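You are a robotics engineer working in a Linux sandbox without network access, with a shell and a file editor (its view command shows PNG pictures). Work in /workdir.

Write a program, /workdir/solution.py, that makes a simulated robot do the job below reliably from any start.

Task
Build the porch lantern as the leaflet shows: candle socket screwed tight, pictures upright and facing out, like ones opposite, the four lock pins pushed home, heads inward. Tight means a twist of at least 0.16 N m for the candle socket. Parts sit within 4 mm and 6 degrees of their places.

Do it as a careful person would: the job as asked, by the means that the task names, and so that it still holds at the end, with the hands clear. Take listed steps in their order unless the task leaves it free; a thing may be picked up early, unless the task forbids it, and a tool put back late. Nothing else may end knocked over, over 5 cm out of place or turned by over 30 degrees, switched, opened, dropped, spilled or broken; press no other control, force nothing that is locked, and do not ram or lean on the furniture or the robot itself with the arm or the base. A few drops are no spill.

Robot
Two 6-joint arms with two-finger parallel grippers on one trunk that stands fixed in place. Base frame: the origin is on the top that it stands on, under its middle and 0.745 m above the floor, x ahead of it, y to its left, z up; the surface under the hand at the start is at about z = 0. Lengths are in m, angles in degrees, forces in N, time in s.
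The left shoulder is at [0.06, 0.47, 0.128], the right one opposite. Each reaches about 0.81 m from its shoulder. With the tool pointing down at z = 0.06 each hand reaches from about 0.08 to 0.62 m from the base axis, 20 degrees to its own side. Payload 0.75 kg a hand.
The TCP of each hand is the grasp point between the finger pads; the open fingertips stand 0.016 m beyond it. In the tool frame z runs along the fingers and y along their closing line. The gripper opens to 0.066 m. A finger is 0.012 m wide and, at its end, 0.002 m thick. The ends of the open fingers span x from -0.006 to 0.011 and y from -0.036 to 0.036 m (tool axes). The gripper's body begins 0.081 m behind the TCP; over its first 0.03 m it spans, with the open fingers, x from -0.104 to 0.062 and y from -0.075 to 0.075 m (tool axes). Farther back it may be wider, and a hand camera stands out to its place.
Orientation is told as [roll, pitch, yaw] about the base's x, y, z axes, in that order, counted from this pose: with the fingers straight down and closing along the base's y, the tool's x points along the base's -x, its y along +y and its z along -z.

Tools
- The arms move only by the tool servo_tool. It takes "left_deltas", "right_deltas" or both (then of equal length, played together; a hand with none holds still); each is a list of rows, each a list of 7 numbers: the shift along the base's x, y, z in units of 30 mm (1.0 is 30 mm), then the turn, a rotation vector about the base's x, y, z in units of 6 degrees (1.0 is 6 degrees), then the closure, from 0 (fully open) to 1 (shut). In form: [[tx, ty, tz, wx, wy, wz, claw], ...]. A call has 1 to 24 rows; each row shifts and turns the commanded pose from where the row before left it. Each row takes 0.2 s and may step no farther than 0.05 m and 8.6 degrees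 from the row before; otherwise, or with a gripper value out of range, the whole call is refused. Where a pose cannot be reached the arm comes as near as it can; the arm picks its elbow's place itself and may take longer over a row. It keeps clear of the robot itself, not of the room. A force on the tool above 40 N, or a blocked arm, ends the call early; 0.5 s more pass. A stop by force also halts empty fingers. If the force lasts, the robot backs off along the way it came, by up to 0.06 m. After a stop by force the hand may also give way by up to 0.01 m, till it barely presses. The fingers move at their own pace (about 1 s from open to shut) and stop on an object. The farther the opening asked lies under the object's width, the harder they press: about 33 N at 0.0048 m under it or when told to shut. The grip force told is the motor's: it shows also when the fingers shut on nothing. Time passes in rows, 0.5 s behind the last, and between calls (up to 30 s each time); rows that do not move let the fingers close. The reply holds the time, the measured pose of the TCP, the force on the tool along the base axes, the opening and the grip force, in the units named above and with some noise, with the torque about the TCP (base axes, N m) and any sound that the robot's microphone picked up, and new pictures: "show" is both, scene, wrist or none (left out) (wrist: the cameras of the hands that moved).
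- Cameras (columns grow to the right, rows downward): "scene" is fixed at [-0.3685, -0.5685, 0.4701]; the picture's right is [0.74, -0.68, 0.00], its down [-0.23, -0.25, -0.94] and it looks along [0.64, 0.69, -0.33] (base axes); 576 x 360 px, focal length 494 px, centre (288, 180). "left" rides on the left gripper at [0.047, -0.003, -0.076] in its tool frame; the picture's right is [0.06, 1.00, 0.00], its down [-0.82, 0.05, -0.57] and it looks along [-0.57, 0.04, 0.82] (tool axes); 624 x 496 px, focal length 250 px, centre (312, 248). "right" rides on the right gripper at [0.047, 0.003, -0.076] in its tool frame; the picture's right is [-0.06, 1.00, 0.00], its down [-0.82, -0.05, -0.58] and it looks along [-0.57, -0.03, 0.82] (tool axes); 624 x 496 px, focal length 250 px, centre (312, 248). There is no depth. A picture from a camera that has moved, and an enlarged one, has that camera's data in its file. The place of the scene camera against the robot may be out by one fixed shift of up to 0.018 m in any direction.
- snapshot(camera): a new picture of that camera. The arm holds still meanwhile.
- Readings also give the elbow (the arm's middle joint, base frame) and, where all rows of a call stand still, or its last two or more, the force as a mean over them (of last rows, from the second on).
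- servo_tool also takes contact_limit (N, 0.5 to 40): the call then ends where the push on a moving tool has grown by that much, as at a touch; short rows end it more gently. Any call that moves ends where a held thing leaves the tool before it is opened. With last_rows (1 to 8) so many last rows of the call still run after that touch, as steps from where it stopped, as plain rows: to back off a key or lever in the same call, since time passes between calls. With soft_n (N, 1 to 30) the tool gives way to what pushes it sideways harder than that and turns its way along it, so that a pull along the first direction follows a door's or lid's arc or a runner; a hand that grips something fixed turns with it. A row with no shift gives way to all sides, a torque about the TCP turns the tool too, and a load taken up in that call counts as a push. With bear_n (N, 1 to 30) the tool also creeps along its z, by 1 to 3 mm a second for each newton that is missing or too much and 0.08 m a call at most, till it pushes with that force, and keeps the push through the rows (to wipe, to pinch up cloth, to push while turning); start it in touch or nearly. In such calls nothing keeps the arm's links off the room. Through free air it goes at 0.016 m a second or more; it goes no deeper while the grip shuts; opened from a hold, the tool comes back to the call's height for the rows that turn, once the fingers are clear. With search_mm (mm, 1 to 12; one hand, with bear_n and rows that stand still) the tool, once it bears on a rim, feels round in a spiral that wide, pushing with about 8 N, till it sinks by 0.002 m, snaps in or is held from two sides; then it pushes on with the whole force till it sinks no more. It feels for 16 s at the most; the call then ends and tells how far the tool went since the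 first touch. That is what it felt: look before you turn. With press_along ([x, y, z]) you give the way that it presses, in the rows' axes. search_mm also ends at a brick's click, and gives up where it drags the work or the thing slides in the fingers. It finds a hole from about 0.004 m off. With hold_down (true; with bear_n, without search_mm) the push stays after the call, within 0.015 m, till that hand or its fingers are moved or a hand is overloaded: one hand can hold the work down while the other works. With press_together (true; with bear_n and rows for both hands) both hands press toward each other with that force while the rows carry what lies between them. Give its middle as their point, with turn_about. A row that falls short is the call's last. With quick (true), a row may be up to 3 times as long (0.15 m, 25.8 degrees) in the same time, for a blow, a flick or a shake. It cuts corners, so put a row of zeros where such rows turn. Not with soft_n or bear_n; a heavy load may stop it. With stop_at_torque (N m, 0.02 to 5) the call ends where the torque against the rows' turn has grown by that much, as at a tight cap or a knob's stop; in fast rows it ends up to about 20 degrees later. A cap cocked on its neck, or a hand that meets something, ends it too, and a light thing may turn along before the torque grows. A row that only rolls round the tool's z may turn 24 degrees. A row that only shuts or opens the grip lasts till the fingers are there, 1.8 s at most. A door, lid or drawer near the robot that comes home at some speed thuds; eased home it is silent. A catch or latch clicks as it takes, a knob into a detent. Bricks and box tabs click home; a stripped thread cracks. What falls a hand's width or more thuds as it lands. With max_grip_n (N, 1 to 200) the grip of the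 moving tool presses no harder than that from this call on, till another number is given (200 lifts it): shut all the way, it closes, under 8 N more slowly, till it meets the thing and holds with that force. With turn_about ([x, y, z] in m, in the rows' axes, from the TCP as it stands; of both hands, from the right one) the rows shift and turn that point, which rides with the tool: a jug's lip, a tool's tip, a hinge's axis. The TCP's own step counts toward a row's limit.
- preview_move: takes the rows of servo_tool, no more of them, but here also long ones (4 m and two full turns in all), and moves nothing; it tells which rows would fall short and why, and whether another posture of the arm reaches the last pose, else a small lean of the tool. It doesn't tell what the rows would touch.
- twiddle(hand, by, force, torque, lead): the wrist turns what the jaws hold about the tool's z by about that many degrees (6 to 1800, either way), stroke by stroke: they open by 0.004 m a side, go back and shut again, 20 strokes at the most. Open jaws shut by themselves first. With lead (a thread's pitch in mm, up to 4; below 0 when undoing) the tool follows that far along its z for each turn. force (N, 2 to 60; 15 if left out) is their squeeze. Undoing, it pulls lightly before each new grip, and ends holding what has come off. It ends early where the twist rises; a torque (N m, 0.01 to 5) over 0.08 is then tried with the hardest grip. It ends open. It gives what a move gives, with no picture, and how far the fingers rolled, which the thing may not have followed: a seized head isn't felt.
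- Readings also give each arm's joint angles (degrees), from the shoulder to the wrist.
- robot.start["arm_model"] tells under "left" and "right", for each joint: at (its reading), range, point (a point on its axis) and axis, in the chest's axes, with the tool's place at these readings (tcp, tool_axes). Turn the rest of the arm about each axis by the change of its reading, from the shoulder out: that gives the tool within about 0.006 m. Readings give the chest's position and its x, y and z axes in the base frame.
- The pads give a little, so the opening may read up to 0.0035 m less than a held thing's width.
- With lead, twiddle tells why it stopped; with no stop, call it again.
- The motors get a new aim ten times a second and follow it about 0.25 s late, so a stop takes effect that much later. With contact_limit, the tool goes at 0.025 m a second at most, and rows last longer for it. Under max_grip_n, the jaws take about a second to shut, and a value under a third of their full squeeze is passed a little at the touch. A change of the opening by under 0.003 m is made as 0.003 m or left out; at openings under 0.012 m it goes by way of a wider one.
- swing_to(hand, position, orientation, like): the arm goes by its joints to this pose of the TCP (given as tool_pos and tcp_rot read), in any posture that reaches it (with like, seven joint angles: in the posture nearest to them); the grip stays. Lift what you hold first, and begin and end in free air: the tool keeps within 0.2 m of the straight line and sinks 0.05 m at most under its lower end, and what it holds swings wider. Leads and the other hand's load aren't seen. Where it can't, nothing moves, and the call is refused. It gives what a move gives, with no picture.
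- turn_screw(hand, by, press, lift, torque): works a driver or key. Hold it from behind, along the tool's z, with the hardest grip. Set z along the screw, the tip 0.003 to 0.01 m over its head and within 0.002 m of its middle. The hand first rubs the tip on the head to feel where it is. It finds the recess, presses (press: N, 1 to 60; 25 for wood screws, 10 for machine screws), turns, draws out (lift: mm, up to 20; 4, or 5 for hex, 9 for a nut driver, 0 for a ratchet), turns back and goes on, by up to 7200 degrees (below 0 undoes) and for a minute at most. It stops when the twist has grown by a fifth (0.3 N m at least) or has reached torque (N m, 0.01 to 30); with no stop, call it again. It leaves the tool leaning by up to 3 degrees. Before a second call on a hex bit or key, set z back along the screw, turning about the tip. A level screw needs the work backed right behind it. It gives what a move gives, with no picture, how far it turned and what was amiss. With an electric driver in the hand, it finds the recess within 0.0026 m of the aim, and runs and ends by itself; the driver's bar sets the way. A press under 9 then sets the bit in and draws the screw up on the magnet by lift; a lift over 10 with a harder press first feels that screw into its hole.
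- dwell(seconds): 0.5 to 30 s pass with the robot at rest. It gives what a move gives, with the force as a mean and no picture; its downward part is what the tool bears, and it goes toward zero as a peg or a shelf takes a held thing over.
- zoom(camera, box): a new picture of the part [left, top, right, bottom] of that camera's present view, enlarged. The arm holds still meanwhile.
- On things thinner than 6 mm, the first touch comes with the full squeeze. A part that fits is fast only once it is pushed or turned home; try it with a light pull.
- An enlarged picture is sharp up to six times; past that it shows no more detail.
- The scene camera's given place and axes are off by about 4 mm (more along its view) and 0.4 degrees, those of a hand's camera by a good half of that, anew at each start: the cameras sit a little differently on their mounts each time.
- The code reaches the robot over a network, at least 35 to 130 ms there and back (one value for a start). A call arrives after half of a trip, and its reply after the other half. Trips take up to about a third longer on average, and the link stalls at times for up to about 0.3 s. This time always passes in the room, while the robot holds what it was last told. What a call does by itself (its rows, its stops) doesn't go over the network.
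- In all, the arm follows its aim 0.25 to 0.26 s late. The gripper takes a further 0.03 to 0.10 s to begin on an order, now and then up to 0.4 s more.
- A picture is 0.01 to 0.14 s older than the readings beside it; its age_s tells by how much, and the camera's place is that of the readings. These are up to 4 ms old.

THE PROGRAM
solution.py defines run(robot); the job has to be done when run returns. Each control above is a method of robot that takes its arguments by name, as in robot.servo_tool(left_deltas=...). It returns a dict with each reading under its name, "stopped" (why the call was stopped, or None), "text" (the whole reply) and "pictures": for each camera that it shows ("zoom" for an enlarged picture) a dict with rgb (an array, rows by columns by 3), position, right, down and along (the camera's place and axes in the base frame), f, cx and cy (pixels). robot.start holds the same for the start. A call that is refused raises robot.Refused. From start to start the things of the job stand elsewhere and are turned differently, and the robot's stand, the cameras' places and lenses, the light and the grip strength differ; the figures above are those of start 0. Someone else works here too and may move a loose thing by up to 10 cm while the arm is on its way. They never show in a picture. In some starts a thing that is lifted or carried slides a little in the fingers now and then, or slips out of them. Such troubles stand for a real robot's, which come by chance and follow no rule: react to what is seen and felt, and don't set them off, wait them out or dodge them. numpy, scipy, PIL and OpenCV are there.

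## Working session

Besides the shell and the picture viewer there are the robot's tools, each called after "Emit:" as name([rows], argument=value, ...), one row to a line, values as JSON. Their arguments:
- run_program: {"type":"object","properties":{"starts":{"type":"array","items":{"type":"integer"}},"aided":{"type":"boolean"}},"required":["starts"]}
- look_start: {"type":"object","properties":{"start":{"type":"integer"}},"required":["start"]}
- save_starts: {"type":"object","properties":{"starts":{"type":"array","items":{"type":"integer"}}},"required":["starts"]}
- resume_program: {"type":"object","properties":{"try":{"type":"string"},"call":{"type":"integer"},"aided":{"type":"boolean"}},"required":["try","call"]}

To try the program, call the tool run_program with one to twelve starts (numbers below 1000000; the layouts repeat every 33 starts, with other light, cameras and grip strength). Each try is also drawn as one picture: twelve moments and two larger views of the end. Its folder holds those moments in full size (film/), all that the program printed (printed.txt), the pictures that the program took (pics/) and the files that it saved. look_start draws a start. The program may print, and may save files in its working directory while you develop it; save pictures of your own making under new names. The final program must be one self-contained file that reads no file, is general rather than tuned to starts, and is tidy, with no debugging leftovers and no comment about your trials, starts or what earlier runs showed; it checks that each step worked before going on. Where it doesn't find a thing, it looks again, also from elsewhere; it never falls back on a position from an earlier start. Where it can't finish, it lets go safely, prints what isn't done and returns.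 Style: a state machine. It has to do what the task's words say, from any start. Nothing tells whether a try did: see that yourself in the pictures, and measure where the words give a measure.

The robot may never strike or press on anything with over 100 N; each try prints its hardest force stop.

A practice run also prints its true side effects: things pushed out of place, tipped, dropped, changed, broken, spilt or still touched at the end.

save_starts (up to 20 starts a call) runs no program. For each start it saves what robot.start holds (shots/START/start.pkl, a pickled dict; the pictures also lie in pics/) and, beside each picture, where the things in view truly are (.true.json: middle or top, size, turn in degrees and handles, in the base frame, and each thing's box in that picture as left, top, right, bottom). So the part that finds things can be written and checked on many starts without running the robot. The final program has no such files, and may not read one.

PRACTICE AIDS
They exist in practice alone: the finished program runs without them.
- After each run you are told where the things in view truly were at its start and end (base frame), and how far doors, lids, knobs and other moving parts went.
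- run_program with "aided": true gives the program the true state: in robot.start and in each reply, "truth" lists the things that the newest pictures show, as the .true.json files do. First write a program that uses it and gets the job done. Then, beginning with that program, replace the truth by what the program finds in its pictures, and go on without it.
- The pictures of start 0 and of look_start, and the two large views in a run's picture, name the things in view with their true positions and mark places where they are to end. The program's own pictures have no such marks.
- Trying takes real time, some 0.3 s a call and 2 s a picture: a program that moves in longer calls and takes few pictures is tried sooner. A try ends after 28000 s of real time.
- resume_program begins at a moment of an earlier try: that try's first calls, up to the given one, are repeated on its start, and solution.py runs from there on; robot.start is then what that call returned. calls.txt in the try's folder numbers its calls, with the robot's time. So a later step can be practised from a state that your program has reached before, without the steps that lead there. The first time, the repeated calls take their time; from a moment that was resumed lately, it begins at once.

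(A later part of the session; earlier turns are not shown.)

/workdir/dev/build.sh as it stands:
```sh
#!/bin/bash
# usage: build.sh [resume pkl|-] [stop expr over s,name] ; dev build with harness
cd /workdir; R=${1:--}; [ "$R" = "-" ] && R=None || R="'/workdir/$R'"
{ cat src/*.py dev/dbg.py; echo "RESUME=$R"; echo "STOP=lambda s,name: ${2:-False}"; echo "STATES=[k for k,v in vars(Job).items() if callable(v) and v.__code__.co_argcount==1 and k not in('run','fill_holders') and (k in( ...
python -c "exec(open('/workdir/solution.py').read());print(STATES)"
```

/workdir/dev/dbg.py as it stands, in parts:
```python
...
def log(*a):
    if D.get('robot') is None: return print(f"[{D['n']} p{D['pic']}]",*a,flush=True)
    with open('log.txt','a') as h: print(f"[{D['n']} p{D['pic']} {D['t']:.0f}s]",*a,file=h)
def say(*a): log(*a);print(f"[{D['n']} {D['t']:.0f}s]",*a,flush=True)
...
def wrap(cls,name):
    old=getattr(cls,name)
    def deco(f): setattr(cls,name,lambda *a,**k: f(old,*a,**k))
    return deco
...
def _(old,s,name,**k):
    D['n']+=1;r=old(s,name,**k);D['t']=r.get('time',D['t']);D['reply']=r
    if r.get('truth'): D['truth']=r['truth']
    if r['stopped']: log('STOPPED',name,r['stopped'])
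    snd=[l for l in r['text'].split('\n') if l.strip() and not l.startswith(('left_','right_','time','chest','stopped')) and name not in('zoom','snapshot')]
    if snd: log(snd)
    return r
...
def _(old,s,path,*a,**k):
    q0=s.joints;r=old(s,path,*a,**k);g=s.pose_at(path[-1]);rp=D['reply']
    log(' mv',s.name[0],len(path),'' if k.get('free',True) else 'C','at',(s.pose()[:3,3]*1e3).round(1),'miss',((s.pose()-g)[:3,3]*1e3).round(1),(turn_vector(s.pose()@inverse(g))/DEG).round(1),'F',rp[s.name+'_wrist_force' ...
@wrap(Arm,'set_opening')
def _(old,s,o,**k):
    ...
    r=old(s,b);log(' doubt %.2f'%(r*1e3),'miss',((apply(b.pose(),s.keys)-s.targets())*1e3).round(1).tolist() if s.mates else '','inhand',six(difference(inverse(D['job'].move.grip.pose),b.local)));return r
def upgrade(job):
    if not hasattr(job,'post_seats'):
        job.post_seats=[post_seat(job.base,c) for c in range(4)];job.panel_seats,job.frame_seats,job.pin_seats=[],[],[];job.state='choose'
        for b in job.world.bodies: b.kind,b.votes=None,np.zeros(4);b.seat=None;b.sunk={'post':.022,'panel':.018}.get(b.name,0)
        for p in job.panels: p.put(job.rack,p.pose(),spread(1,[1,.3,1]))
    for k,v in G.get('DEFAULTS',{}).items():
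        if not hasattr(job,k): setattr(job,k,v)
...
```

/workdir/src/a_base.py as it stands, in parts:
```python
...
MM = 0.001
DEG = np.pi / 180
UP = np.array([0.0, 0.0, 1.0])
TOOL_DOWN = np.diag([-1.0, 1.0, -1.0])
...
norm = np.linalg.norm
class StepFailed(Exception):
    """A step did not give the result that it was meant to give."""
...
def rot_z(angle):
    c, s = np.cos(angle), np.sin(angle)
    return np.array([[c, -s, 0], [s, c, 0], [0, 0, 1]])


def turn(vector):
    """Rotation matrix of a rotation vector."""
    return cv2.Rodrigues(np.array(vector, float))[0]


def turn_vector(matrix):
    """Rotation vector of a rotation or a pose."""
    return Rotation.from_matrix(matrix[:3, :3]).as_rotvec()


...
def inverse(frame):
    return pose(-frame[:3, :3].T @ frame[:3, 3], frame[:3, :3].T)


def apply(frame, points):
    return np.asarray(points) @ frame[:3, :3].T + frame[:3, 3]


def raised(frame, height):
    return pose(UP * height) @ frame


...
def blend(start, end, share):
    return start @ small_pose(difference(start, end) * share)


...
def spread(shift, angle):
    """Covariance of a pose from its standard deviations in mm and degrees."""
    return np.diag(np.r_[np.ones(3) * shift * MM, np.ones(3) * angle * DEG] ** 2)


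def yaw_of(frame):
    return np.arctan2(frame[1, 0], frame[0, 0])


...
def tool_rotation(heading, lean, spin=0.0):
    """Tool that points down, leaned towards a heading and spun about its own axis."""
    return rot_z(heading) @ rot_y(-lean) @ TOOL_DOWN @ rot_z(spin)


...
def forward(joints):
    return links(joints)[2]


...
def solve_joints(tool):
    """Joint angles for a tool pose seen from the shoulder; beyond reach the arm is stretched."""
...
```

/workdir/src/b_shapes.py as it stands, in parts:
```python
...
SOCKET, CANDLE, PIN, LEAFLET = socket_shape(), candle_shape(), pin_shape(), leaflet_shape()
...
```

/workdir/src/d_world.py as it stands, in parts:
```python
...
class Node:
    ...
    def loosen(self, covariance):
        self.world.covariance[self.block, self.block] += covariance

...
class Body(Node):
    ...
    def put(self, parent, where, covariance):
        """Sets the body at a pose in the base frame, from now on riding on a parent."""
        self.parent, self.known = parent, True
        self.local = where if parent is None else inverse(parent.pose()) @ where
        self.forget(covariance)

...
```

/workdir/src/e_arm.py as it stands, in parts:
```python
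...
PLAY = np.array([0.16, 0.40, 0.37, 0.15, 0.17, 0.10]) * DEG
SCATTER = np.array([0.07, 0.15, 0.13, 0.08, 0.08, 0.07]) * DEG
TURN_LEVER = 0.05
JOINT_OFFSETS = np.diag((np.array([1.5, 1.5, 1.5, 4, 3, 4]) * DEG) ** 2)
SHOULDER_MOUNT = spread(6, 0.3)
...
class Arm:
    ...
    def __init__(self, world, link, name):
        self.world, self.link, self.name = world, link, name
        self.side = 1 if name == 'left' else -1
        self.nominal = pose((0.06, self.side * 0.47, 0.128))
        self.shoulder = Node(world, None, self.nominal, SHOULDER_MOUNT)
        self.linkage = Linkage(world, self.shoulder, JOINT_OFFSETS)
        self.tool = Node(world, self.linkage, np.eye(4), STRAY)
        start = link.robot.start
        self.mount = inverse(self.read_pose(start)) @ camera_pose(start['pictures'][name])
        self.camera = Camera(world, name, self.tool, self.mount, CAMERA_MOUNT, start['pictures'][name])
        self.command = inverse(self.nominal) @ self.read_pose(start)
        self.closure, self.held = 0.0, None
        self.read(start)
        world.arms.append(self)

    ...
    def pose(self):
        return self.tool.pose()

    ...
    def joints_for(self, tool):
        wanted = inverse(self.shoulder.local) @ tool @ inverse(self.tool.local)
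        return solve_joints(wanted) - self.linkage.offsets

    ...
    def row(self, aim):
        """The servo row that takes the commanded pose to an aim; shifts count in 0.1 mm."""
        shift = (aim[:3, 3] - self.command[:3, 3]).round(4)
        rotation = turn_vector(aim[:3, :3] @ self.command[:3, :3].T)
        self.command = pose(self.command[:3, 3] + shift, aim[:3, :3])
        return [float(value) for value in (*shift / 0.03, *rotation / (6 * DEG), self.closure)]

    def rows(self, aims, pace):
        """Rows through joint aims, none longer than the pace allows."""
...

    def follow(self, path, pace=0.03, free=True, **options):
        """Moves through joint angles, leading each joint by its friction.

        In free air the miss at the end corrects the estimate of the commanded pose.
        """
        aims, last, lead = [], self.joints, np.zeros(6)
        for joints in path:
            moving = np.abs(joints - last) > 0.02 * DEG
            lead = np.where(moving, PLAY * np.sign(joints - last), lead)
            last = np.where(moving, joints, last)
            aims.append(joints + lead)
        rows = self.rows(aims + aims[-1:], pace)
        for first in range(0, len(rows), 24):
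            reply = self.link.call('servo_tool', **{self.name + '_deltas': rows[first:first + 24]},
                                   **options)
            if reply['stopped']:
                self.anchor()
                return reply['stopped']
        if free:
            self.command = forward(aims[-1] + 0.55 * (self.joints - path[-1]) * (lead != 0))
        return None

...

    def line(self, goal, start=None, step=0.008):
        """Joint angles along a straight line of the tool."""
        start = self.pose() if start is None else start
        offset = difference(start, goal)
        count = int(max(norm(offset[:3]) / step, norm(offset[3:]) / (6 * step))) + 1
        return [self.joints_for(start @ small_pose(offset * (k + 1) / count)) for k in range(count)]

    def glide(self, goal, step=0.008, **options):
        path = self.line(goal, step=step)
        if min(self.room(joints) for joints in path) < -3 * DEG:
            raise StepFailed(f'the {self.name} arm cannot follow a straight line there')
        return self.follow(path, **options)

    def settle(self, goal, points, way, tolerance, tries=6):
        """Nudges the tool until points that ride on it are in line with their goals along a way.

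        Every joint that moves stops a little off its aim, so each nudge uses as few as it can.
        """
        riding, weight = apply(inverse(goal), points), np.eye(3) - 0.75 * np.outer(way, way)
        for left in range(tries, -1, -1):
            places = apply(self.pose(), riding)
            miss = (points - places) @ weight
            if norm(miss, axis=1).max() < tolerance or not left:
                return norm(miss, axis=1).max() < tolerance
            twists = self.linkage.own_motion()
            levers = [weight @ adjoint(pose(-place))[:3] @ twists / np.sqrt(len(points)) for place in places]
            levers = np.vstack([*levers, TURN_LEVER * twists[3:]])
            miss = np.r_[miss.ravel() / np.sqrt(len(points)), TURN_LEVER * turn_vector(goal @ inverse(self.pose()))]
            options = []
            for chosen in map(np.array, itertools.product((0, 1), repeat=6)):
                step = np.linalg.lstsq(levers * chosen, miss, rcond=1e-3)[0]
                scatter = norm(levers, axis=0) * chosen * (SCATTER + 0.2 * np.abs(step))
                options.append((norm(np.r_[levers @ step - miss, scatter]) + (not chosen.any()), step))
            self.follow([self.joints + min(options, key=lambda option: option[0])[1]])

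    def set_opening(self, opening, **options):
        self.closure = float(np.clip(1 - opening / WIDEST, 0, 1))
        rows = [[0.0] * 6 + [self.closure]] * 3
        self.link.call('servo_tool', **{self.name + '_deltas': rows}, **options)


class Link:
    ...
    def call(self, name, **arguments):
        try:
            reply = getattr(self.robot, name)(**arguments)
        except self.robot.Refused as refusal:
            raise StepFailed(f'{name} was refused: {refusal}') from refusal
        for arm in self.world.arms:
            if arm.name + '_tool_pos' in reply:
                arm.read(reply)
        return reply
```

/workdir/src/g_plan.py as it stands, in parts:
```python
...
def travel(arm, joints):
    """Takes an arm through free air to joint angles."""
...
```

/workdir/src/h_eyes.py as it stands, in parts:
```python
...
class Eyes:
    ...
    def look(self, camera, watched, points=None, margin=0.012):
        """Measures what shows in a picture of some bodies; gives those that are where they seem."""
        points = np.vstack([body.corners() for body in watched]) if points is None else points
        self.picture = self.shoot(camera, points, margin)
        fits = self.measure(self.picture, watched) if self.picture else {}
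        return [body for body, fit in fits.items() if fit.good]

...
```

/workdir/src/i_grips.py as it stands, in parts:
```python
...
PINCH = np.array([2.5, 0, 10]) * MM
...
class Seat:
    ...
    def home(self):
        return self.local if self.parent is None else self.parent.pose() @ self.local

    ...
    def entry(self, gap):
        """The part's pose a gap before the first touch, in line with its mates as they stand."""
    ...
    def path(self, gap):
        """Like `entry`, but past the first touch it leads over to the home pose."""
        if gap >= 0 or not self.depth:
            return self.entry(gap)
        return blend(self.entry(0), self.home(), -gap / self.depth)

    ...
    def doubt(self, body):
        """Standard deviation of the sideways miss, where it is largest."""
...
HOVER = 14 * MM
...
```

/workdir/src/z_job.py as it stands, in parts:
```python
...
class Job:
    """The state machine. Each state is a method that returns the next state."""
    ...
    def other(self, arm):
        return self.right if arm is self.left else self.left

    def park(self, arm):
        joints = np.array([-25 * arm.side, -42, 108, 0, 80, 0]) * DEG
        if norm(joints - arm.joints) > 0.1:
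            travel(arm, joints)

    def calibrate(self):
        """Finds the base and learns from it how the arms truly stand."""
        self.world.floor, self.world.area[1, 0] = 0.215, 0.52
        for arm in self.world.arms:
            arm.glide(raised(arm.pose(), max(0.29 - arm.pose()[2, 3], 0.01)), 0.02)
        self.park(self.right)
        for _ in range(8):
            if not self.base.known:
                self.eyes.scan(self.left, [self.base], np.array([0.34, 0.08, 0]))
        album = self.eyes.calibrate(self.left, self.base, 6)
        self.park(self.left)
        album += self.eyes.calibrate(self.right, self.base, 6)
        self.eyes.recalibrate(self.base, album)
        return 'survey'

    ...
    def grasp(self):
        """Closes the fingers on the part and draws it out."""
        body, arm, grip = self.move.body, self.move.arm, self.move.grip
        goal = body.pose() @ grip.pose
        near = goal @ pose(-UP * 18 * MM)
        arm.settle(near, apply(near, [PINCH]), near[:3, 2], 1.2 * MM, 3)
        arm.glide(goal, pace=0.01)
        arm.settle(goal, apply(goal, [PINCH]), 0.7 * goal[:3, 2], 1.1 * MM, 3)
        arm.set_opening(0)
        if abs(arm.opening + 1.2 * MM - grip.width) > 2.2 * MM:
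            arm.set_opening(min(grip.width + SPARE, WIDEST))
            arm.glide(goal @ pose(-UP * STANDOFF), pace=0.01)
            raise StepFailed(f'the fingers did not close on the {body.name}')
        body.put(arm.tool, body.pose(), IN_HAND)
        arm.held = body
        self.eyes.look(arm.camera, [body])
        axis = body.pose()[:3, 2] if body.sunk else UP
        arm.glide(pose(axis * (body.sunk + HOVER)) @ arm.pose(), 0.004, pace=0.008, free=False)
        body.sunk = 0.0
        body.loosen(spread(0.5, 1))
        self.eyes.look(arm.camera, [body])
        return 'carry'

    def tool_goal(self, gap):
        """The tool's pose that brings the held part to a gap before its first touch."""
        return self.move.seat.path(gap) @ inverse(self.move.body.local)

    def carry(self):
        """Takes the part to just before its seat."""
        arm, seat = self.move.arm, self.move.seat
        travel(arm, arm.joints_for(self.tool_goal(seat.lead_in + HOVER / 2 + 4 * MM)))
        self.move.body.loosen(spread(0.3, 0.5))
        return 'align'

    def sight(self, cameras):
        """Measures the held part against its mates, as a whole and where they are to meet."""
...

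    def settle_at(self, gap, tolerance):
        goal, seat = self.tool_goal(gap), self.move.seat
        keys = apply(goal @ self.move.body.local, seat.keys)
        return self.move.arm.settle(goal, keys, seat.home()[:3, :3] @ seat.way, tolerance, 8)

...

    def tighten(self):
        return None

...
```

Emit:
resume_program(try="018_start3", call=76)

```text
start 3: the program ran to its end; ended at 248 s after 21 calls; force stops 0; side effects: none; picture: runs/024_start3/film.png
truly, at the start (base frame, m): lantern base middle [0.454, 0.06, 0.021], turned -40.0 degrees; battery candle middle [0.17, -0.096, 0.037], turned 78.0 degrees; grooved post middle [0.419, 0.368, 0.105], turned -86.0 degrees; lock pin middle [0.253, 0.249, 0.008], turned 77.0 degrees; grooved post middle [0.484, 0.373, 0.105], turned 4.0 degrees; lock pin middle [0.3, 0.126, 0.008], turned -146.0 degrees; grooved post middle [0.424, 0.303, 0.105], turned -86.0 degrees; lock pin middle [0.231, 0.339, 0.008], turned 157.0 degrees; grooved post middle [0.488, 0.308, 0.105], turned 4.0 degrees; maple panel middle [0.354, -0.145, 0.078], turned -108.0 degrees; pine panel middle [0.389, -0.156, 0.078], turned -108.0 degrees; maple panel middle [0.48, -0.185, 0.078], turned -108.0 degrees; pine panel middle [0.431, -0.169, 0.078], turned -108.0 degrees; lantern frame middle [0.407, 0.531, 0.022], turned 137.0 degrees; candle socket middle [0.261, -0.015, 0.015], turned -4.0 degrees; panel holder middle [0.413, -0.164, 0.013], turned -108.0 degrees
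truly, at the end (base frame, m): lantern base middle [0.454, 0.06, 0.021], turned -40.0 degrees; battery candle middle [0.17, -0.096, 0.037], turned 78.0 degrees; grooved post middle [0.419, 0.368, 0.105], turned -86.0 degrees; lock pin middle [0.253, 0.249, 0.008], turned 77.0 degrees; grooved post middle [0.484, 0.373, 0.105], turned 4.0 degrees; lock pin middle [0.3, 0.126, 0.008], turned -146.0 degrees; grooved post middle [0.424, 0.303, 0.105], turned -86.0 degrees; lock pin middle [0.231, 0.339, 0.008], turned 157.0 degrees; grooved post middle [0.488, 0.308, 0.105], turned 4.0 degrees; maple panel middle [0.354, -0.145, 0.078], turned -108.0 degrees; pine panel middle [0.389, -0.156, 0.078], turned -108.0 degrees; maple panel middle [0.48, -0.185, 0.078], turned -108.0 degrees; pine panel middle [0.431, -0.169, 0.078], turned -108.0 degrees; lantern frame middle [0.407, 0.531, 0.022], turned 137.0 degrees; candle socket middle [0.261, -0.015, 0.015], turned -4.0 degrees; leaflet middle [0.683, 0.098, 0.133], turned -90.0 degrees
[77 172s] joints [-46.66  50.2   35.22   1.38  95.52  -1.53]
[78 176s] 100 {} [ 0.17  1.83 -3.3  -0.95  2.9   0.16] 4.9
[80 185s] -100 {} [-0.39  0.87 -1.76  0.92  1.89 -0.22] 8.2
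[81 189s] 0 {} [-0.    0.63  1.36 -0.09 -0.61 -0.36] 4.7
[82 194s] 100 {'stop_at_torque': 0.1} [ 0.27  2.03 -4.86 -0.53  3.88 -0.48] 4.8
[84 202s] -100 {'stop_at_torque': 0.1} [-0.41  0.7  -1.23  1.01  1.56 -0.45] 8.3
[85 207s] 0 {'stop_at_torque': 0.1} [-0.    0.76  1.34 -0.1  -0.62 -0.45] 4.8
[88 211s] joints [-46.79  42.43  50.93   1.67  87.69  -1.85]
[89 216s] 100 {} [ 0.56  1.95 -4.74 -1.69  4.39  0.48] 4.8
[91 224s] -100 {} [-0.67  1.19 -3.51  1.82  3.33 -0.31] 8.2
[92 229s] 0 {} [ 0.06  0.64 -0.34 -0.07  0.05  0.01] 4.7
[93 234s] 100 {'stop_at_torque': 0.1} [ 0.5   1.27 -3.83 -1.45  3.8   0.42] 4.8
[95 242s] -100 {'stop_at_torque': 0.1} [-0.68  0.89 -3.04  1.9   3.28 -0.43] 8.2
[96 247s] 0 {'stop_at_torque': 0.1} [ 0.04  0.49  0.   -0.17 -0.24 -0.21] 4.8
[97 248s] END None real 76 cpu 1
```

```bash
cd /workdir; grep -v " mv " runs/024_start3/log.txt | cut -c1-300 | head -40
```

```text
[76 p35 0s] == choose real 1 cpu 1
[77 p35 172s] ["left joints allow a turn about the tool's z of: [170.0, -170.0]"]
[77 p35 172s] joints [-46.66  50.2   35.22   1.38  95.52  -1.53]
[78 p35 176s] ["left joints allow a turn about the tool's z of: [70.0, -270.0]"]
[78 p35 176s] 100 {} [ 0.17  1.83 -3.3  -0.95  2.9   0.16] 4.9
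[79 p35 182s] ["left joints allow a turn about the tool's z of: [210.0, -130.0]"]
[80 p35 185s] ["left joints allow a turn about the tool's z of: [270.0, -70.0]"]
[80 p35 185s] -100 {} [-0.39  0.87 -1.76  0.92  1.89 -0.22] 8.2
[81 p35 189s] ["left joints allow a turn about the tool's z of: [170.0, -170.0]"]
[81 p35 189s] 0 {} [-0.    0.63  1.36 -0.09 -0.61 -0.36] 4.7
[82 p35 194s] ["left joints allow a turn about the tool's z of: [70.0, -270.0]"]
[82 p35 194s] 100 {'stop_at_torque': 0.1} [ 0.27  2.03 -4.86 -0.53  3.88 -0.48] 4.8
[83 p35 200s] ["left joints allow a turn about the tool's z of: [210.0, -130.0]"]
[84 p35 202s] ["left joints allow a turn about the tool's z of: [270.0, -70.0]"]
[84 p35 202s] -100 {'stop_at_torque': 0.1} [-0.41  0.7  -1.23  1.01  1.56 -0.45] 8.3
[85 p35 207s] ["left joints allow a turn about the tool's z of: [170.0, -170.0]"]
[85 p35 207s] 0 {'stop_at_torque': 0.1} [-0.    0.76  1.34 -0.1  -0.62 -0.45] 4.8
[87 p35 210s] ["left joints allow a turn about the tool's z of: [170.0, -170.0]"]
[88 p35 211s] ["left joints allow a turn about the tool's z of: [170.0, -170.0]"]
[88 p35 211s] joints [-46.79  42.43  50.93   1.67  87.69  -1.85]
[89 p35 216s] ["left joints allow a turn about the tool's z of: [70.0, -270.0]"]
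[89 p35 216s] 100 {} [ 0.56  1.95 -4.74 -1.69  4.39  0.48] 4.8
[90 p35 221s] ["left joints allow a turn about the tool's z of: [210.0, -130.0]"]
[91 p35 224s] ["left joints allow a turn about the tool's z of: [270.0, -70.0]"]
[91 p35 224s] -100 {} [-0.67  1.19 -3.51  1.82  3.33 -0.31] 8.2
[92 p35 229s] ["left joints allow a turn about the tool's z of: [170.0, -170.0]"]
[92 p35 229s] 0 {} [ 0.06  0.64 -0.34 -0.07  0.05  0.01] 4.7
[93 p35 234s] ["left joints allow a turn about the tool's z of: [70.0, -270.0]"]
[93 p35 234s] 100 {'stop_at_torque': 0.1} [ 0.5   1.27 -3.83 -1.45  3.8   0.42] 4.8
[94 p35 239s] ["left joints allow a turn about the tool's z of: [210.0, -130.0]"]
[95 p35 242s] ["left joints allow a turn about the tool's z of: [270.0, -70.0]"]
[95 p35 242s] -100 {'stop_at_torque': 0.1} [-0.68  0.89 -3.04  1.9   3.28 -0.43] 8.2
[96 p35 247s] ["left joints allow a turn about the tool's z of: [170.0, -170.0]"]
[96 p35 247s] 0 {'stop_at_torque': 0.1} [ 0.04  0.49  0.   -0.17 -0.24 -0.21] 4.8
[97 p35 248s] left off [ 1.13 -0.   -0.1  -1.46  0.03  2.06] sh [-1.3 -0.4  0.9 -0.1  0.2  0. ] cam [ 0.3  0.8 -1.8  0.1 -0.  -0. ]
[97 p35 248s] right off [ 2.06  0.45 -0.57 -4.66 -1.27  3.46] sh [ 2.3 -0.2  2.9 -0.3  0.1  0. ] cam [ 3.  -1.3 -0.7  0.   0.1  0.1]
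[97 p35 248s] base [458  63  21] 51; frame [405 534  22] 138; socket [265 -15  14] 0; candle [175 -98  37] 1; postholder [454 341  16] 5; panelholder [ 416 -162   13] 73; leaflet [671 102 132] 0; post0 [424 306 106] 5; post1 [489 311 105] 4; post2 [484 376 105] 7; post3 [419 371 106] 5; panel0 [ 388
[97 p35 248s] END None real 76 cpu 1
```

```bash
cd /workdir; python - <<'E'
p='src/e_arm.py';s=open(p).read()
s=s.replace('''        self.closure, self.held = 0.0, None
''','''        self.closure, self.held, self.sag = 0.0, None, np.zeros(6)
''')
a=s.index('    def follow(self');b=s.index('    def line(self')
s=s[:a]+'''    def send(self, rows, **options):
        """Plays servo rows; gives the reason if they were stopped."""
        for first in range(0, len(rows), 24):
            reply = self.link.call('servo_tool', **{self.name + '_deltas': rows[first:first + 24]},
                                   **options)
            if reply['stopped']:
                self.command = forward(self.joints)
                return reply['stopped']
        return None

    def follow(self, path, pace=0.03, free=True, **options):
        """Moves through joint angles, leading each joint by its sag and its friction.

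        In free air the miss at the end corrects the estimate of the sag.
        """
        aims, last, lead = [], self.joints, np.zeros(6)
        for joints in path:
            moving = np.abs(joints - last) > 0.02 * DEG
            lead = np.where(moving, PLAY * np.sign(joints - last), lead)
            last = np.where(moving, joints, last)
            aims.append(joints + lead - self.sag)
        stopped = self.send(self.rows(aims + aims[-1:], pace), **options)
        if free and not stopped:
            miss = np.clip(self.joints - path[-1], -0.6 * DEG, 0.6 * DEG)
            self.sag = np.clip(self.sag + 0.5 * miss * (lead != 0), -1.2 * DEG, 1.2 * DEG)
        return stopped

    def anchor(self):
        """Makes the pose where the tool is the commanded one."""
        self.command = forward(self.joints)
        read = self.nominal @ self.command
        angles = Rotation.from_matrix(read[:3, :3] @ TOOL_DOWN).as_euler('xyz', degrees=True)
        self.link.call('swing_to', hand=self.name, position=read[:3, 3].tolist(), orientation=angles.tolist())

    def nudge(self, shift, rotation=(0, 0, 0), about=None, **options):
        """Shifts the commanded pose, and turns it about a point."""
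        offset = np.zeros(3) if about is None else np.cross(rotation, self.pose()[:3, 3] - about)
        aim = pose(self.command[:3, 3] + shift + offset, turn(rotation) @ self.command[:3, :3])
        return self.send([self.row(aim), self.row(aim)], **options)

'''+s[b:]
open(p,'w').write(s)
p='dev/dbg.py';s=open(p).read()
s=s.replace("not l.startswith(('left_','right_','time','chest','stopped'))","not l.startswith(('left_','right_','time','chest','stopped','left joints allow','right joints allow'))")
s=s.replace("def upgrade(job):\n","def upgrade(job):\n    for a in job.world.arms:\n        if not hasattr(a,'sag'): a.sag=np.zeros(6);a.anchor()\n")
s=s.replace("'eq',((s.joints-path[-1])/DEG).round(2).tolist())","'eq',((s.joints-path[-1])/DEG).round(1).tolist(),'sag',(s.sag/DEG).round(1).tolist())").replace(",'dq',((path[-1]-q0)/DEG).round(2).tolist()","")
open(p,'w').write(s)
E
cat > dev/extra.py <<'E'
def choose(s):
    arm=s.left;s.park(s.right)
    for place,rot in (((.457,.062,.10),tool_rotation(-.8,0)),((.33,.1,.21),tool_rotation(-.3,0)),((.30,.05,.33),tool_rotation(-1.0,.7)),((.25,.2,.2),tool_rotation(1,0))):
      for gain,step in((.6,1.5),(.9,1.5),(.7,2.5)):
        goal=pose(place,rot);key=goal[:3,3]-UP*(.15 if place[2]>.15 else .02);ride=apply(inverse(goal),key)
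        travel(arm,arm.joints_for(raised(goal,.07)@pose((.03,.02,0))));travel(arm,arm.joints_for(raised(goal,.02)));out=[]
        for k in range(10):
            e=key-apply(arm.pose(),ride);out.append('(%.1f %.1f|%.0f)'%tuple(e*1e3));r=turn_vector(goal@inverse(arm.pose()))
            r=r*max(0,1-.3*DEG/norm(r))*.6
            arm.nudge(gain*e*(1,1,0)-UP*step*MM,r,apply(arm.pose(),ride))
        say(place,gain,step,' '.join(out),'rot',turn_vector(goal@inverse(arm.pose()))/DEG)
    return None
Job.choose=choose
E
dev/build.sh runs/018_start3/end.pkl
```

```text
['calibrate', 'survey', 'choose', 'study_posts', 'study_panels', 'approach', 'grasp', 'carry', 'align', 'insert', 'tighten', 'release', 'verify']
```

Emit:
resume_program(try="018_start3", call=76)

```text
start 3: the program ran to its end; ended at 342 s after 150 calls; force stops 0; side effects: none; picture: runs/025_start3/film.png
truly, at the start (base frame, m): lantern base middle [0.454, 0.06, 0.021], turned -40.0 degrees; battery candle middle [0.17, -0.096, 0.037], turned 78.0 degrees; grooved post middle [0.419, 0.368, 0.105], turned -86.0 degrees; lock pin middle [0.253, 0.249, 0.008], turned 77.0 degrees; grooved post middle [0.484, 0.373, 0.105], turned 4.0 degrees; lock pin middle [0.3, 0.126, 0.008], turned -146.0 degrees; grooved post middle [0.424, 0.303, 0.105], turned -86.0 degrees; lock pin middle [0.231, 0.339, 0.008], turned 157.0 degrees; grooved post middle [0.488, 0.308, 0.105], turned 4.0 degrees; maple panel middle [0.354, -0.145, 0.078], turned -108.0 degrees; pine panel middle [0.389, -0.156, 0.078], turned -108.0 degrees; maple panel middle [0.48, -0.185, 0.078], turned -108.0 degrees; pine panel middle [0.431, -0.169, 0.078], turned -108.0 degrees; lantern frame middle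 [0.407, 0.531, 0.022], turned 137.0 degrees; candle socket middle [0.261, -0.015, 0.015], turned -4.0 degrees; panel holder middle [0.413, -0.164, 0.013], turned -108.0 degrees
truly, at the end (base frame, m): lantern base middle [0.454, 0.06, 0.021], turned -40.0 degrees; battery candle middle [0.17, -0.096, 0.037], turned 78.0 degrees; grooved post middle [0.419, 0.368, 0.105], turned -86.0 degrees; lock pin middle [0.253, 0.249, 0.008], turned 77.0 degrees; grooved post middle [0.484, 0.373, 0.105], turned 4.0 degrees; lock pin middle [0.3, 0.126, 0.008], turned -146.0 degrees; grooved post middle [0.424, 0.303, 0.105], turned -86.0 degrees; lock pin middle [0.231, 0.339, 0.008], turned 157.0 degrees; grooved post middle [0.488, 0.308, 0.105], turned 4.0 degrees; maple panel middle [0.354, -0.145, 0.078], turned -108.0 degrees; pine panel middle [0.389, -0.156, 0.078], turned -108.0 degrees; maple panel middle [0.48, -0.185, 0.078], turned -108.0 degrees; pine panel middle [0.431, -0.169, 0.078], turned -108.0 degrees; lantern frame middle [0.407, 0.531, 0.022], turned 137.0 degrees; candle socket middle [0.261, -0.015, 0.015], turned -4.0 degrees; post holder middle [0.454, 0.338, 0.016], turned -86.0 degrees
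[91 186s] (0.457, 0.062, 0.1) 0.6 1.5 (1.4 -1.7|-15) (-1.5 0.7|-10) (0.6 -0.8|-0) (0.8 -0.4|4) (0.2 0.2|4) (-0.2 0.6|6) (0.4 0.1|9) (0.1 0.3|9) (0.6 0.1|11) (0.2 0.3|11) rot [ 0.03 -0.09 -0.03]
[104 200s] (0.457, 0.062, 0.1) 0.9 1.5 (0.7 0.9|-24) (0.7 1.0|-24) (-0.3 1.5|-21) (0.2 0.2|-4) (0.2 -0.3|-3) (0.3 -0.5|-3) (0.1 -0.4|-3) (-0.0 -0.3|-3) (-0.4 0.1|-3) (0.0 -0.0|2) rot [-0.11 -0.23  0.01]
[117 214s] (0.457, 0.062, 0.1) 0.7 2.5 (-0.3 -1.0|-16) (-0.6 -1.3|-16) (-1.1 -1.0|-15) (-1.7 -0.3|-12) (-0.7 -1.4|-2) (-0.2 -0.1|4) (1.5 -0.2|9) (0.7 0.6|11) (0.4 1.1|12) (0.7 0.6|18) rot [-0.12 -0.1  -0.18]
[130 230s] (0.33, 0.1, 0.21) 0.6 1.5 (1.1 -1.3|-20) (0.8 -0.3|-19) (-0.5 2.4|-18) (0.5 0.9|-14) (1.0 0.4|-12) (0.9 0.7|-10) (-0.6 -0.5|-8) (-1.0 0.3|-7) (-0.1 -0.7|-4) (-0.2 -0.3|-3) rot [-0.39 -0.43 -0.07]
[142 243s] (0.33, 0.1, 0.21) 0.9 1.5 (1.9 -0.7|-23) (1.5 -1.0|-18) (-0.2 -2.0|-16) (-2.8 0.1|-15) (-1.2 2.5|-13) (0.7 -0.3|-6) (0.5 -0.1|-5) (0.1 0.6|-2) (1.0 -1.1|-0) (0.8 -0.8|-0) rot [ 0.03 -0.03 -0.1 ]
[154 256s] (0.33, 0.1, 0.21) 0.7 2.5 (0.4 -0.9|-22) (-0.3 0.2|-21) (-0.1 -0.2|-17) (-0.4 0.3|-15) (-0.0 -0.0|-13) (0.2 -0.2|-10) (-0.9 0.6|-9) (-0.4 0.2|-5) (0.7 -0.7|0) (0.1 -0.5|3) rot [-0.07 -0.01 -0.22]
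[166 272s] (0.3, 0.05, 0.33) 0.6 1.5 (1.4 -1.0|-25) (0.7 -0.6|-23) (0.3 0.5|-23) (-0.2 1.3|-21) (0.3 0.4|-17) (0.2 0.7|-15) (0.3 0.6|-11) (0.3 0.6|-11) (1.0 -0.1|-5) (-0.1 -0.3|-4) rot [-0.55 -0.41 -0.03]
[178 284s] (0.3, 0.05, 0.33) 0.9 1.5 (0.6 -0.0|-25) (0.1 0.7|-22) (-1.3 -0.5|-20) (0.2 0.1|-18) (0.3 -0.1|-17) (0.2 0.1|-14) (-0.2 0.7|-12) (-0.1 0.3|-10) (0.2 0.5|-7) (0.8 -0.7|-3) rot [-0.27 -0.12 -0.2 ]
[190 297s] (0.3, 0.05, 0.33) 0.7 2.5 (-1.0 2.8|-20) (0.1 0.9|-11) (-0.1 -0.8|-6) (0.1 -1.6|-4) (-1.1 0.6|-1) (0.5 -1.1|1) (1.5 -0.2|2) (1.0 -0.8|4) (0.5 0.2|6) (-0.3 -0.7|10) rot [-0.04 -0.08 -0.02]
[202 314s] (0.25, 0.2, 0.2) 0.6 1.5 (0.2 -2.2|-20) (-0.4 -1.5|-17) (-1.0 -0.5|-17) (-0.6 0.4|-16) (-0.0 -0.0|-14) (-0.3 0.3|-13) (-0.4 0.6|-12) (1.2 -1.0|-8) (1.4 -0.4|-7) (0.7 0.4|-6) rot [ 0.3   0.22 -0.22]
[214 328s] (0.25, 0.2, 0.2) 0.9 1.5 (-1.8 -1.6|-22) (-0.4 0.8|-20) (-0.2 1.2|-18) (-0.8 0.6|-16) (0.3 -0.8|-12) (0.3 -0.9|-12) (-0.0 -0.1|-12) (-0.1 -0.3|-10) (-0.2 -0.0|-8) (0.6 0.4|-6) rot [ 0.15 -0.03 -0.22]
[226 342s] (0.25, 0.2, 0.2) 0.7 2.5 (0.8 -0.8|-21) (-0.0 0.8|-18) (-0.6 1.3|-15) (0.0 -0.2|-12) (0.1 -0.5|-9) (-0.3 0.1|-7) (-0.7 0.7|-6) (-0.3 -0.0|-3) (0.0 -0.7|-1) (-0.3 -0.0|2) rot [ 0.2  -0.16 -0.07]
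[226 342s] END None real 169 cpu 2
```

```bash
cd /workdir; grep " mv " runs/025_start3/log.txt | cut -c1-250 | head -30
```

```text
[79 p35 173s]  mv l 10  at [449.5  97.5 160.6] miss [-0.8 -0.1 -9.5] [0.8 0.9 0.1] F [-14.8, 15.9, -6.8] Mz 0.0 w 66.1 eq [-0.1, 0.8, 0.4, -0.0, -0.0, -0.2] sag [-0.0, 0.3, 0.2, -0.0, -0.0, -0.1]
[80 p35 174s]  mv l 1  at [450.1  97.4 162.6] miss [-0.2 -0.2 -7.5] [ 0.8  0.7 -0. ] F [-6.6, 7.6, -5.9] Mz -0.04 w 66.1 eq [-0.1, 1.0, -0.4, 0.1, 0.4, -0.0] sag [-0.1, 0.6, 0.0, -0.0, -0.0, -0.1]
[81 p35 176s]  mv l 5  at [455.9  63.5 114.7] miss [-1.1  1.5 -5.3] [ 0.6  0.7 -0.2] F [-14.6, 15.9, -3.0] Mz -0.02 w 66.1 eq [0.1, 0.3, 0.5, -0.1, 0.2, 0.2] sag [-0.0, 0.7, 0.3, -0.1, 0.1, -0.0]
[92 p35 187s]  mv l 4  at [450.7  97.8 159.9] miss [  0.3   0.3 -10.1] [ 0.9  0.7 -0.1] F [12.5, -12.9, 1.3] Mz -0.03 w 66.1 eq [-0.0, 0.8, 0.5, 0.1, -0.2, 0.1] sag [-0.0, 1.0, 0.5, 0.0, -0.0, 0.0]
[93 p35 188s]  mv l 1  at [450.2  98.1 166.1] miss [-0.2  0.6 -3.9] [ 0.4  0.3 -0.1] F [8.0, -8.7, -0.7] Mz 0.0 w 66.1 eq [-0.0, 0.2, 0.5, 0.1, -0.1, 0.1] sag [-0.0, 1.1, 0.7, 0.1, -0.1, 0.1]
[94 p35 190s]  mv l 5  at [456.2  61.3 123.8] miss [-0.8 -0.7  3.8] [-0.6 -0.4  0.1] F [-15.3, 16.8, -5.4] Mz 0.01 w 66.1 eq [-0.1, -1.1, 1.4, -0.1, -0.9, -0.2] sag [-0.1, 0.8, 1.0, 0.0, -0.4, 0.0]
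[105 p35 202s]  mv l 4  at [451.1  99.1 164.3] miss [ 0.7  1.7 -5.7] [0.6 0.7 0.2] F [17.3, -16.5, 4.4] Mz -0.02 w 66.1 eq [0.2, 0.6, 0.0, -0.1, 0.3, -0.0] sag [0.0, 1.1, 1.1, -0.0, -0.3, -0.0]
[106 p35 203s]  mv l 5  at [456.5  60.7 126.1] miss [-0.5 -1.3  6.1] [-0.3 -0.6 -0.1] F [-13.6, 15.0, -4.3] Mz -0.03 w 66.1 eq [-0.2, -0.3, -0.5, 0.2, 0.2, -0.1] sag [-0.1, 1.0, 0.8, 0.1, -0.1, -0.1]
[107 p35 204s]  mv l 1  at [457.4  63.  116.3] miss [ 0.4  1.  -3.7] [ 0.1  0.2 -0. ] F [-3.3, 2.7, -0.9] Mz 0.01 w 66.1 eq [0.1, -0.2, 1.1, -0.1, -0.7, 0.1] sag [0.0, 0.9, 1.1, 0.0, -0.4, 0.0]
[118 p35 218s]  mv l 14  at [307.4 125.3 281.3] miss [ 0.1 -2.7  1.3] [ 0.1 -0.  -0.3] F [9.5, -13.1, 6.0] Mz -0.03 w 66.1 eq [-0.2, 0.7, -1.2, 0.1, 0.6, 0.1] sag [-0.1, 1.2, 0.8, 0.0, -0.1, 0.1]
[119 p35 219s]  mv l 3  at [330.8 101.3 235.9] miss [0.8 1.3 5.9] [-0.6 -0.5  0.1] F [0.0, -1.5, 4.4] Mz 0.05 w 66.1 eq [0.2, -0.5, -0.3, 0.0, 0.1, 0.1] sag [-0.0, 0.9, 0.6, 0.1, -0.1, 0.1]
[120 p35 220s]  mv l 1  at [329.9 101.1 230.5] miss [-0.1  1.1  0.5] [ 0.1  0.4 -0. ] F [-6.7, 10.7, -4.8] Mz -0.04 w 66.1 eq [0.2, 0.0, -0.2, -0.3, 0.4, 0.2] sag [0.1, 0.9, 0.5, -0.1, 0.1, 0.2]
[131 p35 232s]  mv l 4  at [308.  125.1 277.5] miss [ 0.8 -2.9 -2.5] [ 0.2 -0.3 -0.1] F [2.3, -2.9, -4.7] Mz -0.04 w 66.1 eq [-0.3, 0.6, -0.3, 0.4, -0.2, -0.2] sag [-0.1, 1.2, 0.4, 0.1, 0.0, 0.1]
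[132 p35 233s]  mv l 3  at [327.9 102.  233.3] miss [-2.1  2.   3.3] [-0.5 -0.1  0.1] F [0.8, -2.0, 5.2] Mz 0.05 w 66.1 eq [0.0, -0.9, 0.8, -0.2, -0.3, -0.1] sag [-0.1, 0.9, 0.7, -0.0, -0.1, 0.1]
[143 p35 245s]  mv l 4  at [309.6 127.4 277.9] miss [ 2.4 -0.6 -2.1] [0.1 0.2 0. ] F [1.0, -0.3, -6.1] Mz -0.04 w 66.1 eq [0.2, 0.5, -0.3, -0.1, 0.0, 0.2] sag [0.0, 1.1, 0.5, -0.0, -0.1, 0.2]
[144 p35 246s]  mv l 3  at [329.2 101.4 232. ] miss [-0.8  1.4  2. ] [-0.2 -0.1  0.1] F [-0.3, -0.4, 3.8] Mz -0.02 w 66.1 eq [0.0, -0.5, 0.4, 0.0, -0.1, -0.1] sag [0.0, 0.9, 0.7, -0.0, -0.1, 0.1]
[155 p35 260s]  mv l 9  at [306.2  79.9 379. ] miss [ 1.8 -0.2 -1.7] [0.4 0.2 0.1] F [4.7, -6.4, 5.0] Mz 0.04 w 66.1 eq [0.2, 0.4, -0.3, -0.0, 0.3, 0.1] sag [0.1, 1.1, 0.6, -0.0, 0.0, 0.2]
[156 p35 262s]  mv l 3  at [297.8  51.5 354.6] miss [-2.2  1.5  4.6] [-0.2 -0.3 -0. ] F [1.3, -1.9, 6.5] Mz 0.01 w 66.1 eq [-0.3, -0.4, -0.2, 0.3, 0.4, -0.2] sag [0.0, 0.9, 0.5, 0.1, 0.2, 0.1]
[167 p35 273s]  mv l 4  at [303.7  78.1 379.2] miss [-0.7 -2.  -1.5] [ 0.1  0.3 -0.1] F [2.8, -3.2, -0.7] Mz -0.01 w 66.1 eq [-0.2, 0.4, -0.3, -0.1, 0.2, -0.2] sag [-0.1, 1.1, 0.3, 0.1, 0.3, -0.0]
[168 p35 275s]  mv l 3  at [298.9  51.6 355.2] miss [-1.1  1.6  5.2] [-0.6 -0.2 -0.2] F [0.5, -1.2, 5.4] Mz 0.02 w 66.1 eq [0.1, -0.5, -0.1, -0.2, -0.0, 0.2] sag [-0.0, 0.8, 0.3, -0.1, 0.3, 0.1]
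[179 p35 286s]  mv l 4  at [306.7  77.3 378.6] miss [ 2.3 -2.8 -2.1] [0.2 0.2 0.2] F [3.5, -5.2, 0.9] Mz -0.01 w 66.1 eq [0.1, 0.8, -0.6, 0.0, 0.2, -0.1] sag [-0.0, 1.1, -0.0, -0.1, 0.4, 0.0]
[180 p35 288s]  mv l 3  at [301.   47.6 350.5] miss [ 1.  -2.4  0.5] [-0.1  0.  -0.1] F [2.0, -3.5, 4.9] Mz -0.02 w 66.1 eq [0.0, 0.5, -0.6, -0.2, 0.0, 0.1] sag [0.0, 1.2, -0.3, -0.1, 0.4, 0.1]
[191 p35 303s]  mv l 12  at [216.9 187.8 268.5] miss [-0.   2.3 -1.5] [-0.  -0.1  0. ] F [4.8, -8.3, 4.0] Mz -0.02 w 66.1 eq [0.1, -0.5, 0.8, 0.1, -0.4, 0.1] sag [0.1, 1.0, -0.0, -0.1, 0.2, 0.2]
[192 p35 304s]  mv l 5  at [249.3 202.7 219.9] miss [-0.7  2.7 -0.1] [-0.2 -0.2  0.3] F [0.3, -0.2, 4.5] Mz 0.0 w 66.1 eq [0.1, -0.6, 0.7, 0.1, -0.3, -0.1] sag [0.1, 0.7, 0.3, -0.1, 0.0, 0.1]
[203 p35 316s]  mv l 6  at [214.6 186.4 270.6] miss [-2.4  0.9  0.6] [ 0.2 -0.3 -0.2] F [-0.2, 0.0, -6.2] Mz -0.02 w 66.1 eq [-0.5, -0.3, 0.2, 0.3, 0.2, -0.3] sag [-0.1, 0.5, 0.4, -0.1, 0.1, -0.0]
[204 p35 318s]  mv l 5  at [250.7 201.5 222.2] miss [0.7 1.5 2.2] [ 0.  -0.4  0.1] F [0.0, -0.5, 4.9] Mz 0.0 w 66.1 eq [0.0, -0.3, -0.1, 0.4, 0.2, -0.1] sag [-0.1, 0.4, 0.4, 0.1, 0.2, -0.1]
[215 p35 330s]  mv l 5  at [215.8 184.5 266.9] miss [-1.2 -1.  -3.1] [ 0.4  0.  -0.1] F [2.1, -2.1, -3.8] Mz -0.02 w 66.1 eq [-0.4, 0.2, 0.4, 0.2, -0.2, -0.3] sag [-0.3, 0.5, 0.5, 0.2, 0.1, -0.2]
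[216 p35 332s]  mv l 5  at [249.7 201.  220.7] miss [-0.3  1.   0.7] [-0.1  0.2  0. ] F [0.9, -2.9, 4.7] Mz 0.03 w 66.1 eq [0.2, -0.1, 0.0, -0.2, 0.2, 0.1] sag [-0.2, 0.4, 0.6, 0.1, 0.2, -0.2]
```

```bash
cd /workdir
python - <<'E'
p='src/e_arm.py';s=open(p).read()
a=s.index('    def nudge(self');b=s.index('    def line(self')
s=s[:a]+s[b:]
a=s.index('    def settle(self');b=s.index('    def set_opening')
s=s[:a]+'''    def advance(self, goal, points, way, step, steer_to=0.0, most_lag=7 * MM):
        """Moves along a way in short steps and steers points that ride on the tool towards their goals.

        Steering ends `steer_to` before the goal. Gives what is left of the way, once the tool is
        there or lags too far behind its command.
        """
        riding, lag, before = apply(inverse(goal), points), 0.0, None
        while True:
            places = apply(self.pose(), riding)
            miss = (points - places).mean(0)
            left = miss @ way
            lag = 0.0 if before is None else max(lag + left - before, 0)
            if left < step / 3 or lag > most_lag:
                return left
            rotation = turn_vector(goal @ inverse(self.pose()))
            rotation *= 0.6 * max(0, 1 - 0.25 * DEG / (norm(rotation) + 1e-9)) * (left > steer_to)
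            shift = 0.7 * (miss - left * way) * (left > steer_to) + way * min(step, max(left, 1.2 * MM))
            before = left - shift @ way
            shift += np.cross(rotation, self.pose()[:3, 3] - places.mean(0))
            aim = pose(self.command[:3, 3] + shift, turn(rotation) @ self.command[:3, :3])
            if self.send([self.row(aim), self.row(aim)]):
                return left

    def roll(self, angle, step, **options):
        """Turns the last joint alone, keeping the push of the others."""
        count = int(abs(angle) / step) + 1
        rows = [self.row(self.command @ pose(rotation=rot_z(angle / count))) for _ in range(count)]
        return self.send(rows, **options)

'''+s[b:]
s=s.replace("SCATTER = np.array([0.07, 0.15, 0.13, 0.08, 0.08, 0.07]) * DEG\nTURN_LEVER = 0.05\n","")
open(p,'w').write(s)

p='src/z_job.py';s=open(p).read()
a=s.index("        near = goal @ pose(-UP * 18");b=s.index("        arm.set_opening(0)")
s=s[:a]+"        arm.advance(goal, apply(goal, [PINCH]), goal[:3, 2], 3.5 * MM)\n"+s[b:]
s=s.replace('''        arm.glide(pose(axis * (body.sunk + HOVER)) @ arm.pose(), 0.004, pace=0.008, free=False)
''','''        goal = pose(axis * (body.sunk + HOVER)) @ arm.pose()
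        arm.advance(goal, apply(goal @ body.local, [(0, 0, 0)]), axis, 5 * MM, most_lag=20 * MM)
''')
s=s.replace("seat.lead_in + HOVER / 2 + 4 * MM","seat.lead_in + 20 * MM")
a=s.index("    def settle_at");b=s.index("    def tighten")
s=s[:a]+'''    def feed(self, gap, step, **options):
        """Moves the held part along its seat's way to a gap; gives what is left of that way."""
        goal, seat = self.tool_goal(gap), self.move.seat
        keys = apply(goal @ self.move.body.local, seat.keys if seat.mates else [(0, 0, 0)])
        return self.move.arm.advance(goal, keys, seat.home()[:3, :3] @ seat.way, step, **options)

    def insert(self):
        """Brings the part into its seat, and feels whether it goes in."""
        body, arm, seat = self.move.body, self.move.arm, self.move.seat
        if seat.mates:
            if seat.lead_in:
                self.feed(seat.lead_in - 5 * MM, 2.5 * MM)
            self.feed(10 * MM, 4 * MM)
            self.sight([arm.camera])
            reach = min(seat.depth - self.move.short, 6 * MM)
            left = self.feed(-reach, 1.8 * MM, steer_to=reach - 2 * MM)
            seat.doubt(body)
            if left > reach - 2.5 * MM:
                arm.glide(self.tool_goal(12 * MM), 0.004, pace=0.008, free=False)
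                raise StepFailed(f'the {body.name} did not go in')
        if body.shape is SOCKET and seat.parent:
            return 'tighten'
        self.feed(self.move.short - seat.depth - (0 if self.move.short else 5 * MM), 5 * MM, steer_to=np.inf)
        return 'release'

'''+s[b:]
s=s.replace('''        self.park(self.right)
        for _ in range(8):''','''        self.park(self.right)
        for _ in range(8):''').replace('''        for arm in self.world.arms:
            arm.glide(raised''','''        for arm in self.world.arms:
            arm.anchor()
            arm.glide(raised''')
open(p,'w').write(s)
p='src/i_grips.py';s=open(p).read()
s=s.replace("return blend(self.entry(0), self.home(), -gap / self.depth)","return blend(self.entry(0), self.home(), -gap / self.depth)")
s=s.replace("        if gap >= 0 or not self.depth:","        if gap >= 0 or not self.depth:")
open(p,'w').write(s)

p='dev/dbg.py';s=open(p).read()
s=s.replace("@wrap(Arm,'set_opening')",'''@wrap(Arm,'advance')
def _(old,s,goal,points,way,*a,**k):
    D['adv']=(s,apply(inverse(goal),points),points,way,[]);r=old(s,goal,points,way,*a,**k);o=D.pop('adv')[4]
    log(' adv',s.name[0],'left %.1f'%(r*1e3),'(lat|left|F)',' '.join(o),'rot',(turn_vector(s.pose()@inverse(goal))/DEG).round(1),'w',round(s.opening*1e3,1));return r
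@wrap(Arm,'send')
def _(old,s,rows,**k):
    q0=s.joints;r=old(s,rows,**k)
    if 'adv' in D:
        _,ri,pt,way,o=D['adv'];e=pt-apply(s.pose(),ri);l=e@way;o.append('%.1f|%.1f|%.0f'%(norm(e-np.outer(l,way),axis=1).max()*1e3,l.mean()*1e3,-np.array(D['reply'][s.name+'_wrist_force'])@way))
    elif not r:
        with open('moves.txt','a') as h: print(s.side,int(bool(s.held)),len(rows),*np.r_[q0,s.joints,solve_joints(s.command),getattr(s,'lastlead',np.zeros(6))].round(5),file=h)
    return r
@wrap(Arm,'set_opening')''')
s=s.replace("    q0=s.joints;r=old(s,path,*a,**k);","    s.lastlead=np.sign(path[-1]-([s.joints]+[p for p in path if p is not path[-1]])[-1])*k.get('free',True);r=old(s,path,*a,**k);s.lastlead=np.zeros(6);")
open(p,'w').write(s)
E
cat > dev/extra.py <<'E'
def tighten(s):
    arm=s.move.arm;sock=s.socket
    def seen(tag):
        sock.loosen(spread([.5,.5,1],[.5,.5,1]));s.base.loosen(spread([1,1,0],[0,0,3]))
        s.eyes.look(arm.camera,[sock,s.base]);s.eyes.look(s.eyes.scene,[sock,s.base]);say(tag,(inverse(s.base.pose())@sock.pose())[:3,3]*1e3,'base yaw %.1f'%(yaw_of(s.base.pose())/DEG),'j6 %.0f'%(arm.joints[5]/DEG))
    s.park(s.other(arm))
    for k in range(6):
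        stop=arm.roll(150*DEG-arm.joints[5],5*DEG,stop_at_torque=.1)
        seen(f'stroke {k} {stop} {D["reply"][arm.name+"_ft_torque"]}')
        if stop: break
        sock.put(s.base,sock.pose(),spread(.5,.5));arm.follow([arm.joints],free=False);arm.set_opening(.056);arm.held=None
        arm.glide(raised(arm.pose(),.022));arm.roll(-150*DEG-arm.joints[5],8*DEG)
        goal=pose(apply(sock.pose(),(0,0,.033)),rot_z(yaw_of(arm.pose()))@np.diag([1.,-1,-1]))
        arm.advance(goal,apply(goal,[(0,0,.01)]),-UP,2.5*MM);arm.set_opening(0);sock.put(arm.tool,sock.pose(),spread(.5,.5));arm.held=sock
    for k in range(12):
        arm.roll(1*DEG,1*DEG);say(k,'j6 %.2f lag %.2f'%(arm.joints[5]/DEG,(solve_joints(arm.command)-arm.joints)[5]/DEG),D["reply"][arm.name+"_ft_torque"])
        if abs(D["reply"][arm.name+"_ft_torque"][2])>.4: break
    seen('end');arm.follow([arm.joints],free=False);arm.set_opening(.056);arm.glide(raised(arm.pose(),.04))
    return None
Job.tighten=tighten
E
dev/build.sh runs/018_start3/end.pkl
```

```text
['calibrate', 'survey', 'choose', 'study_posts', 'study_panels', 'approach', 'grasp', 'carry', 'align', 'insert', 'tighten', 'release', 'verify']
```

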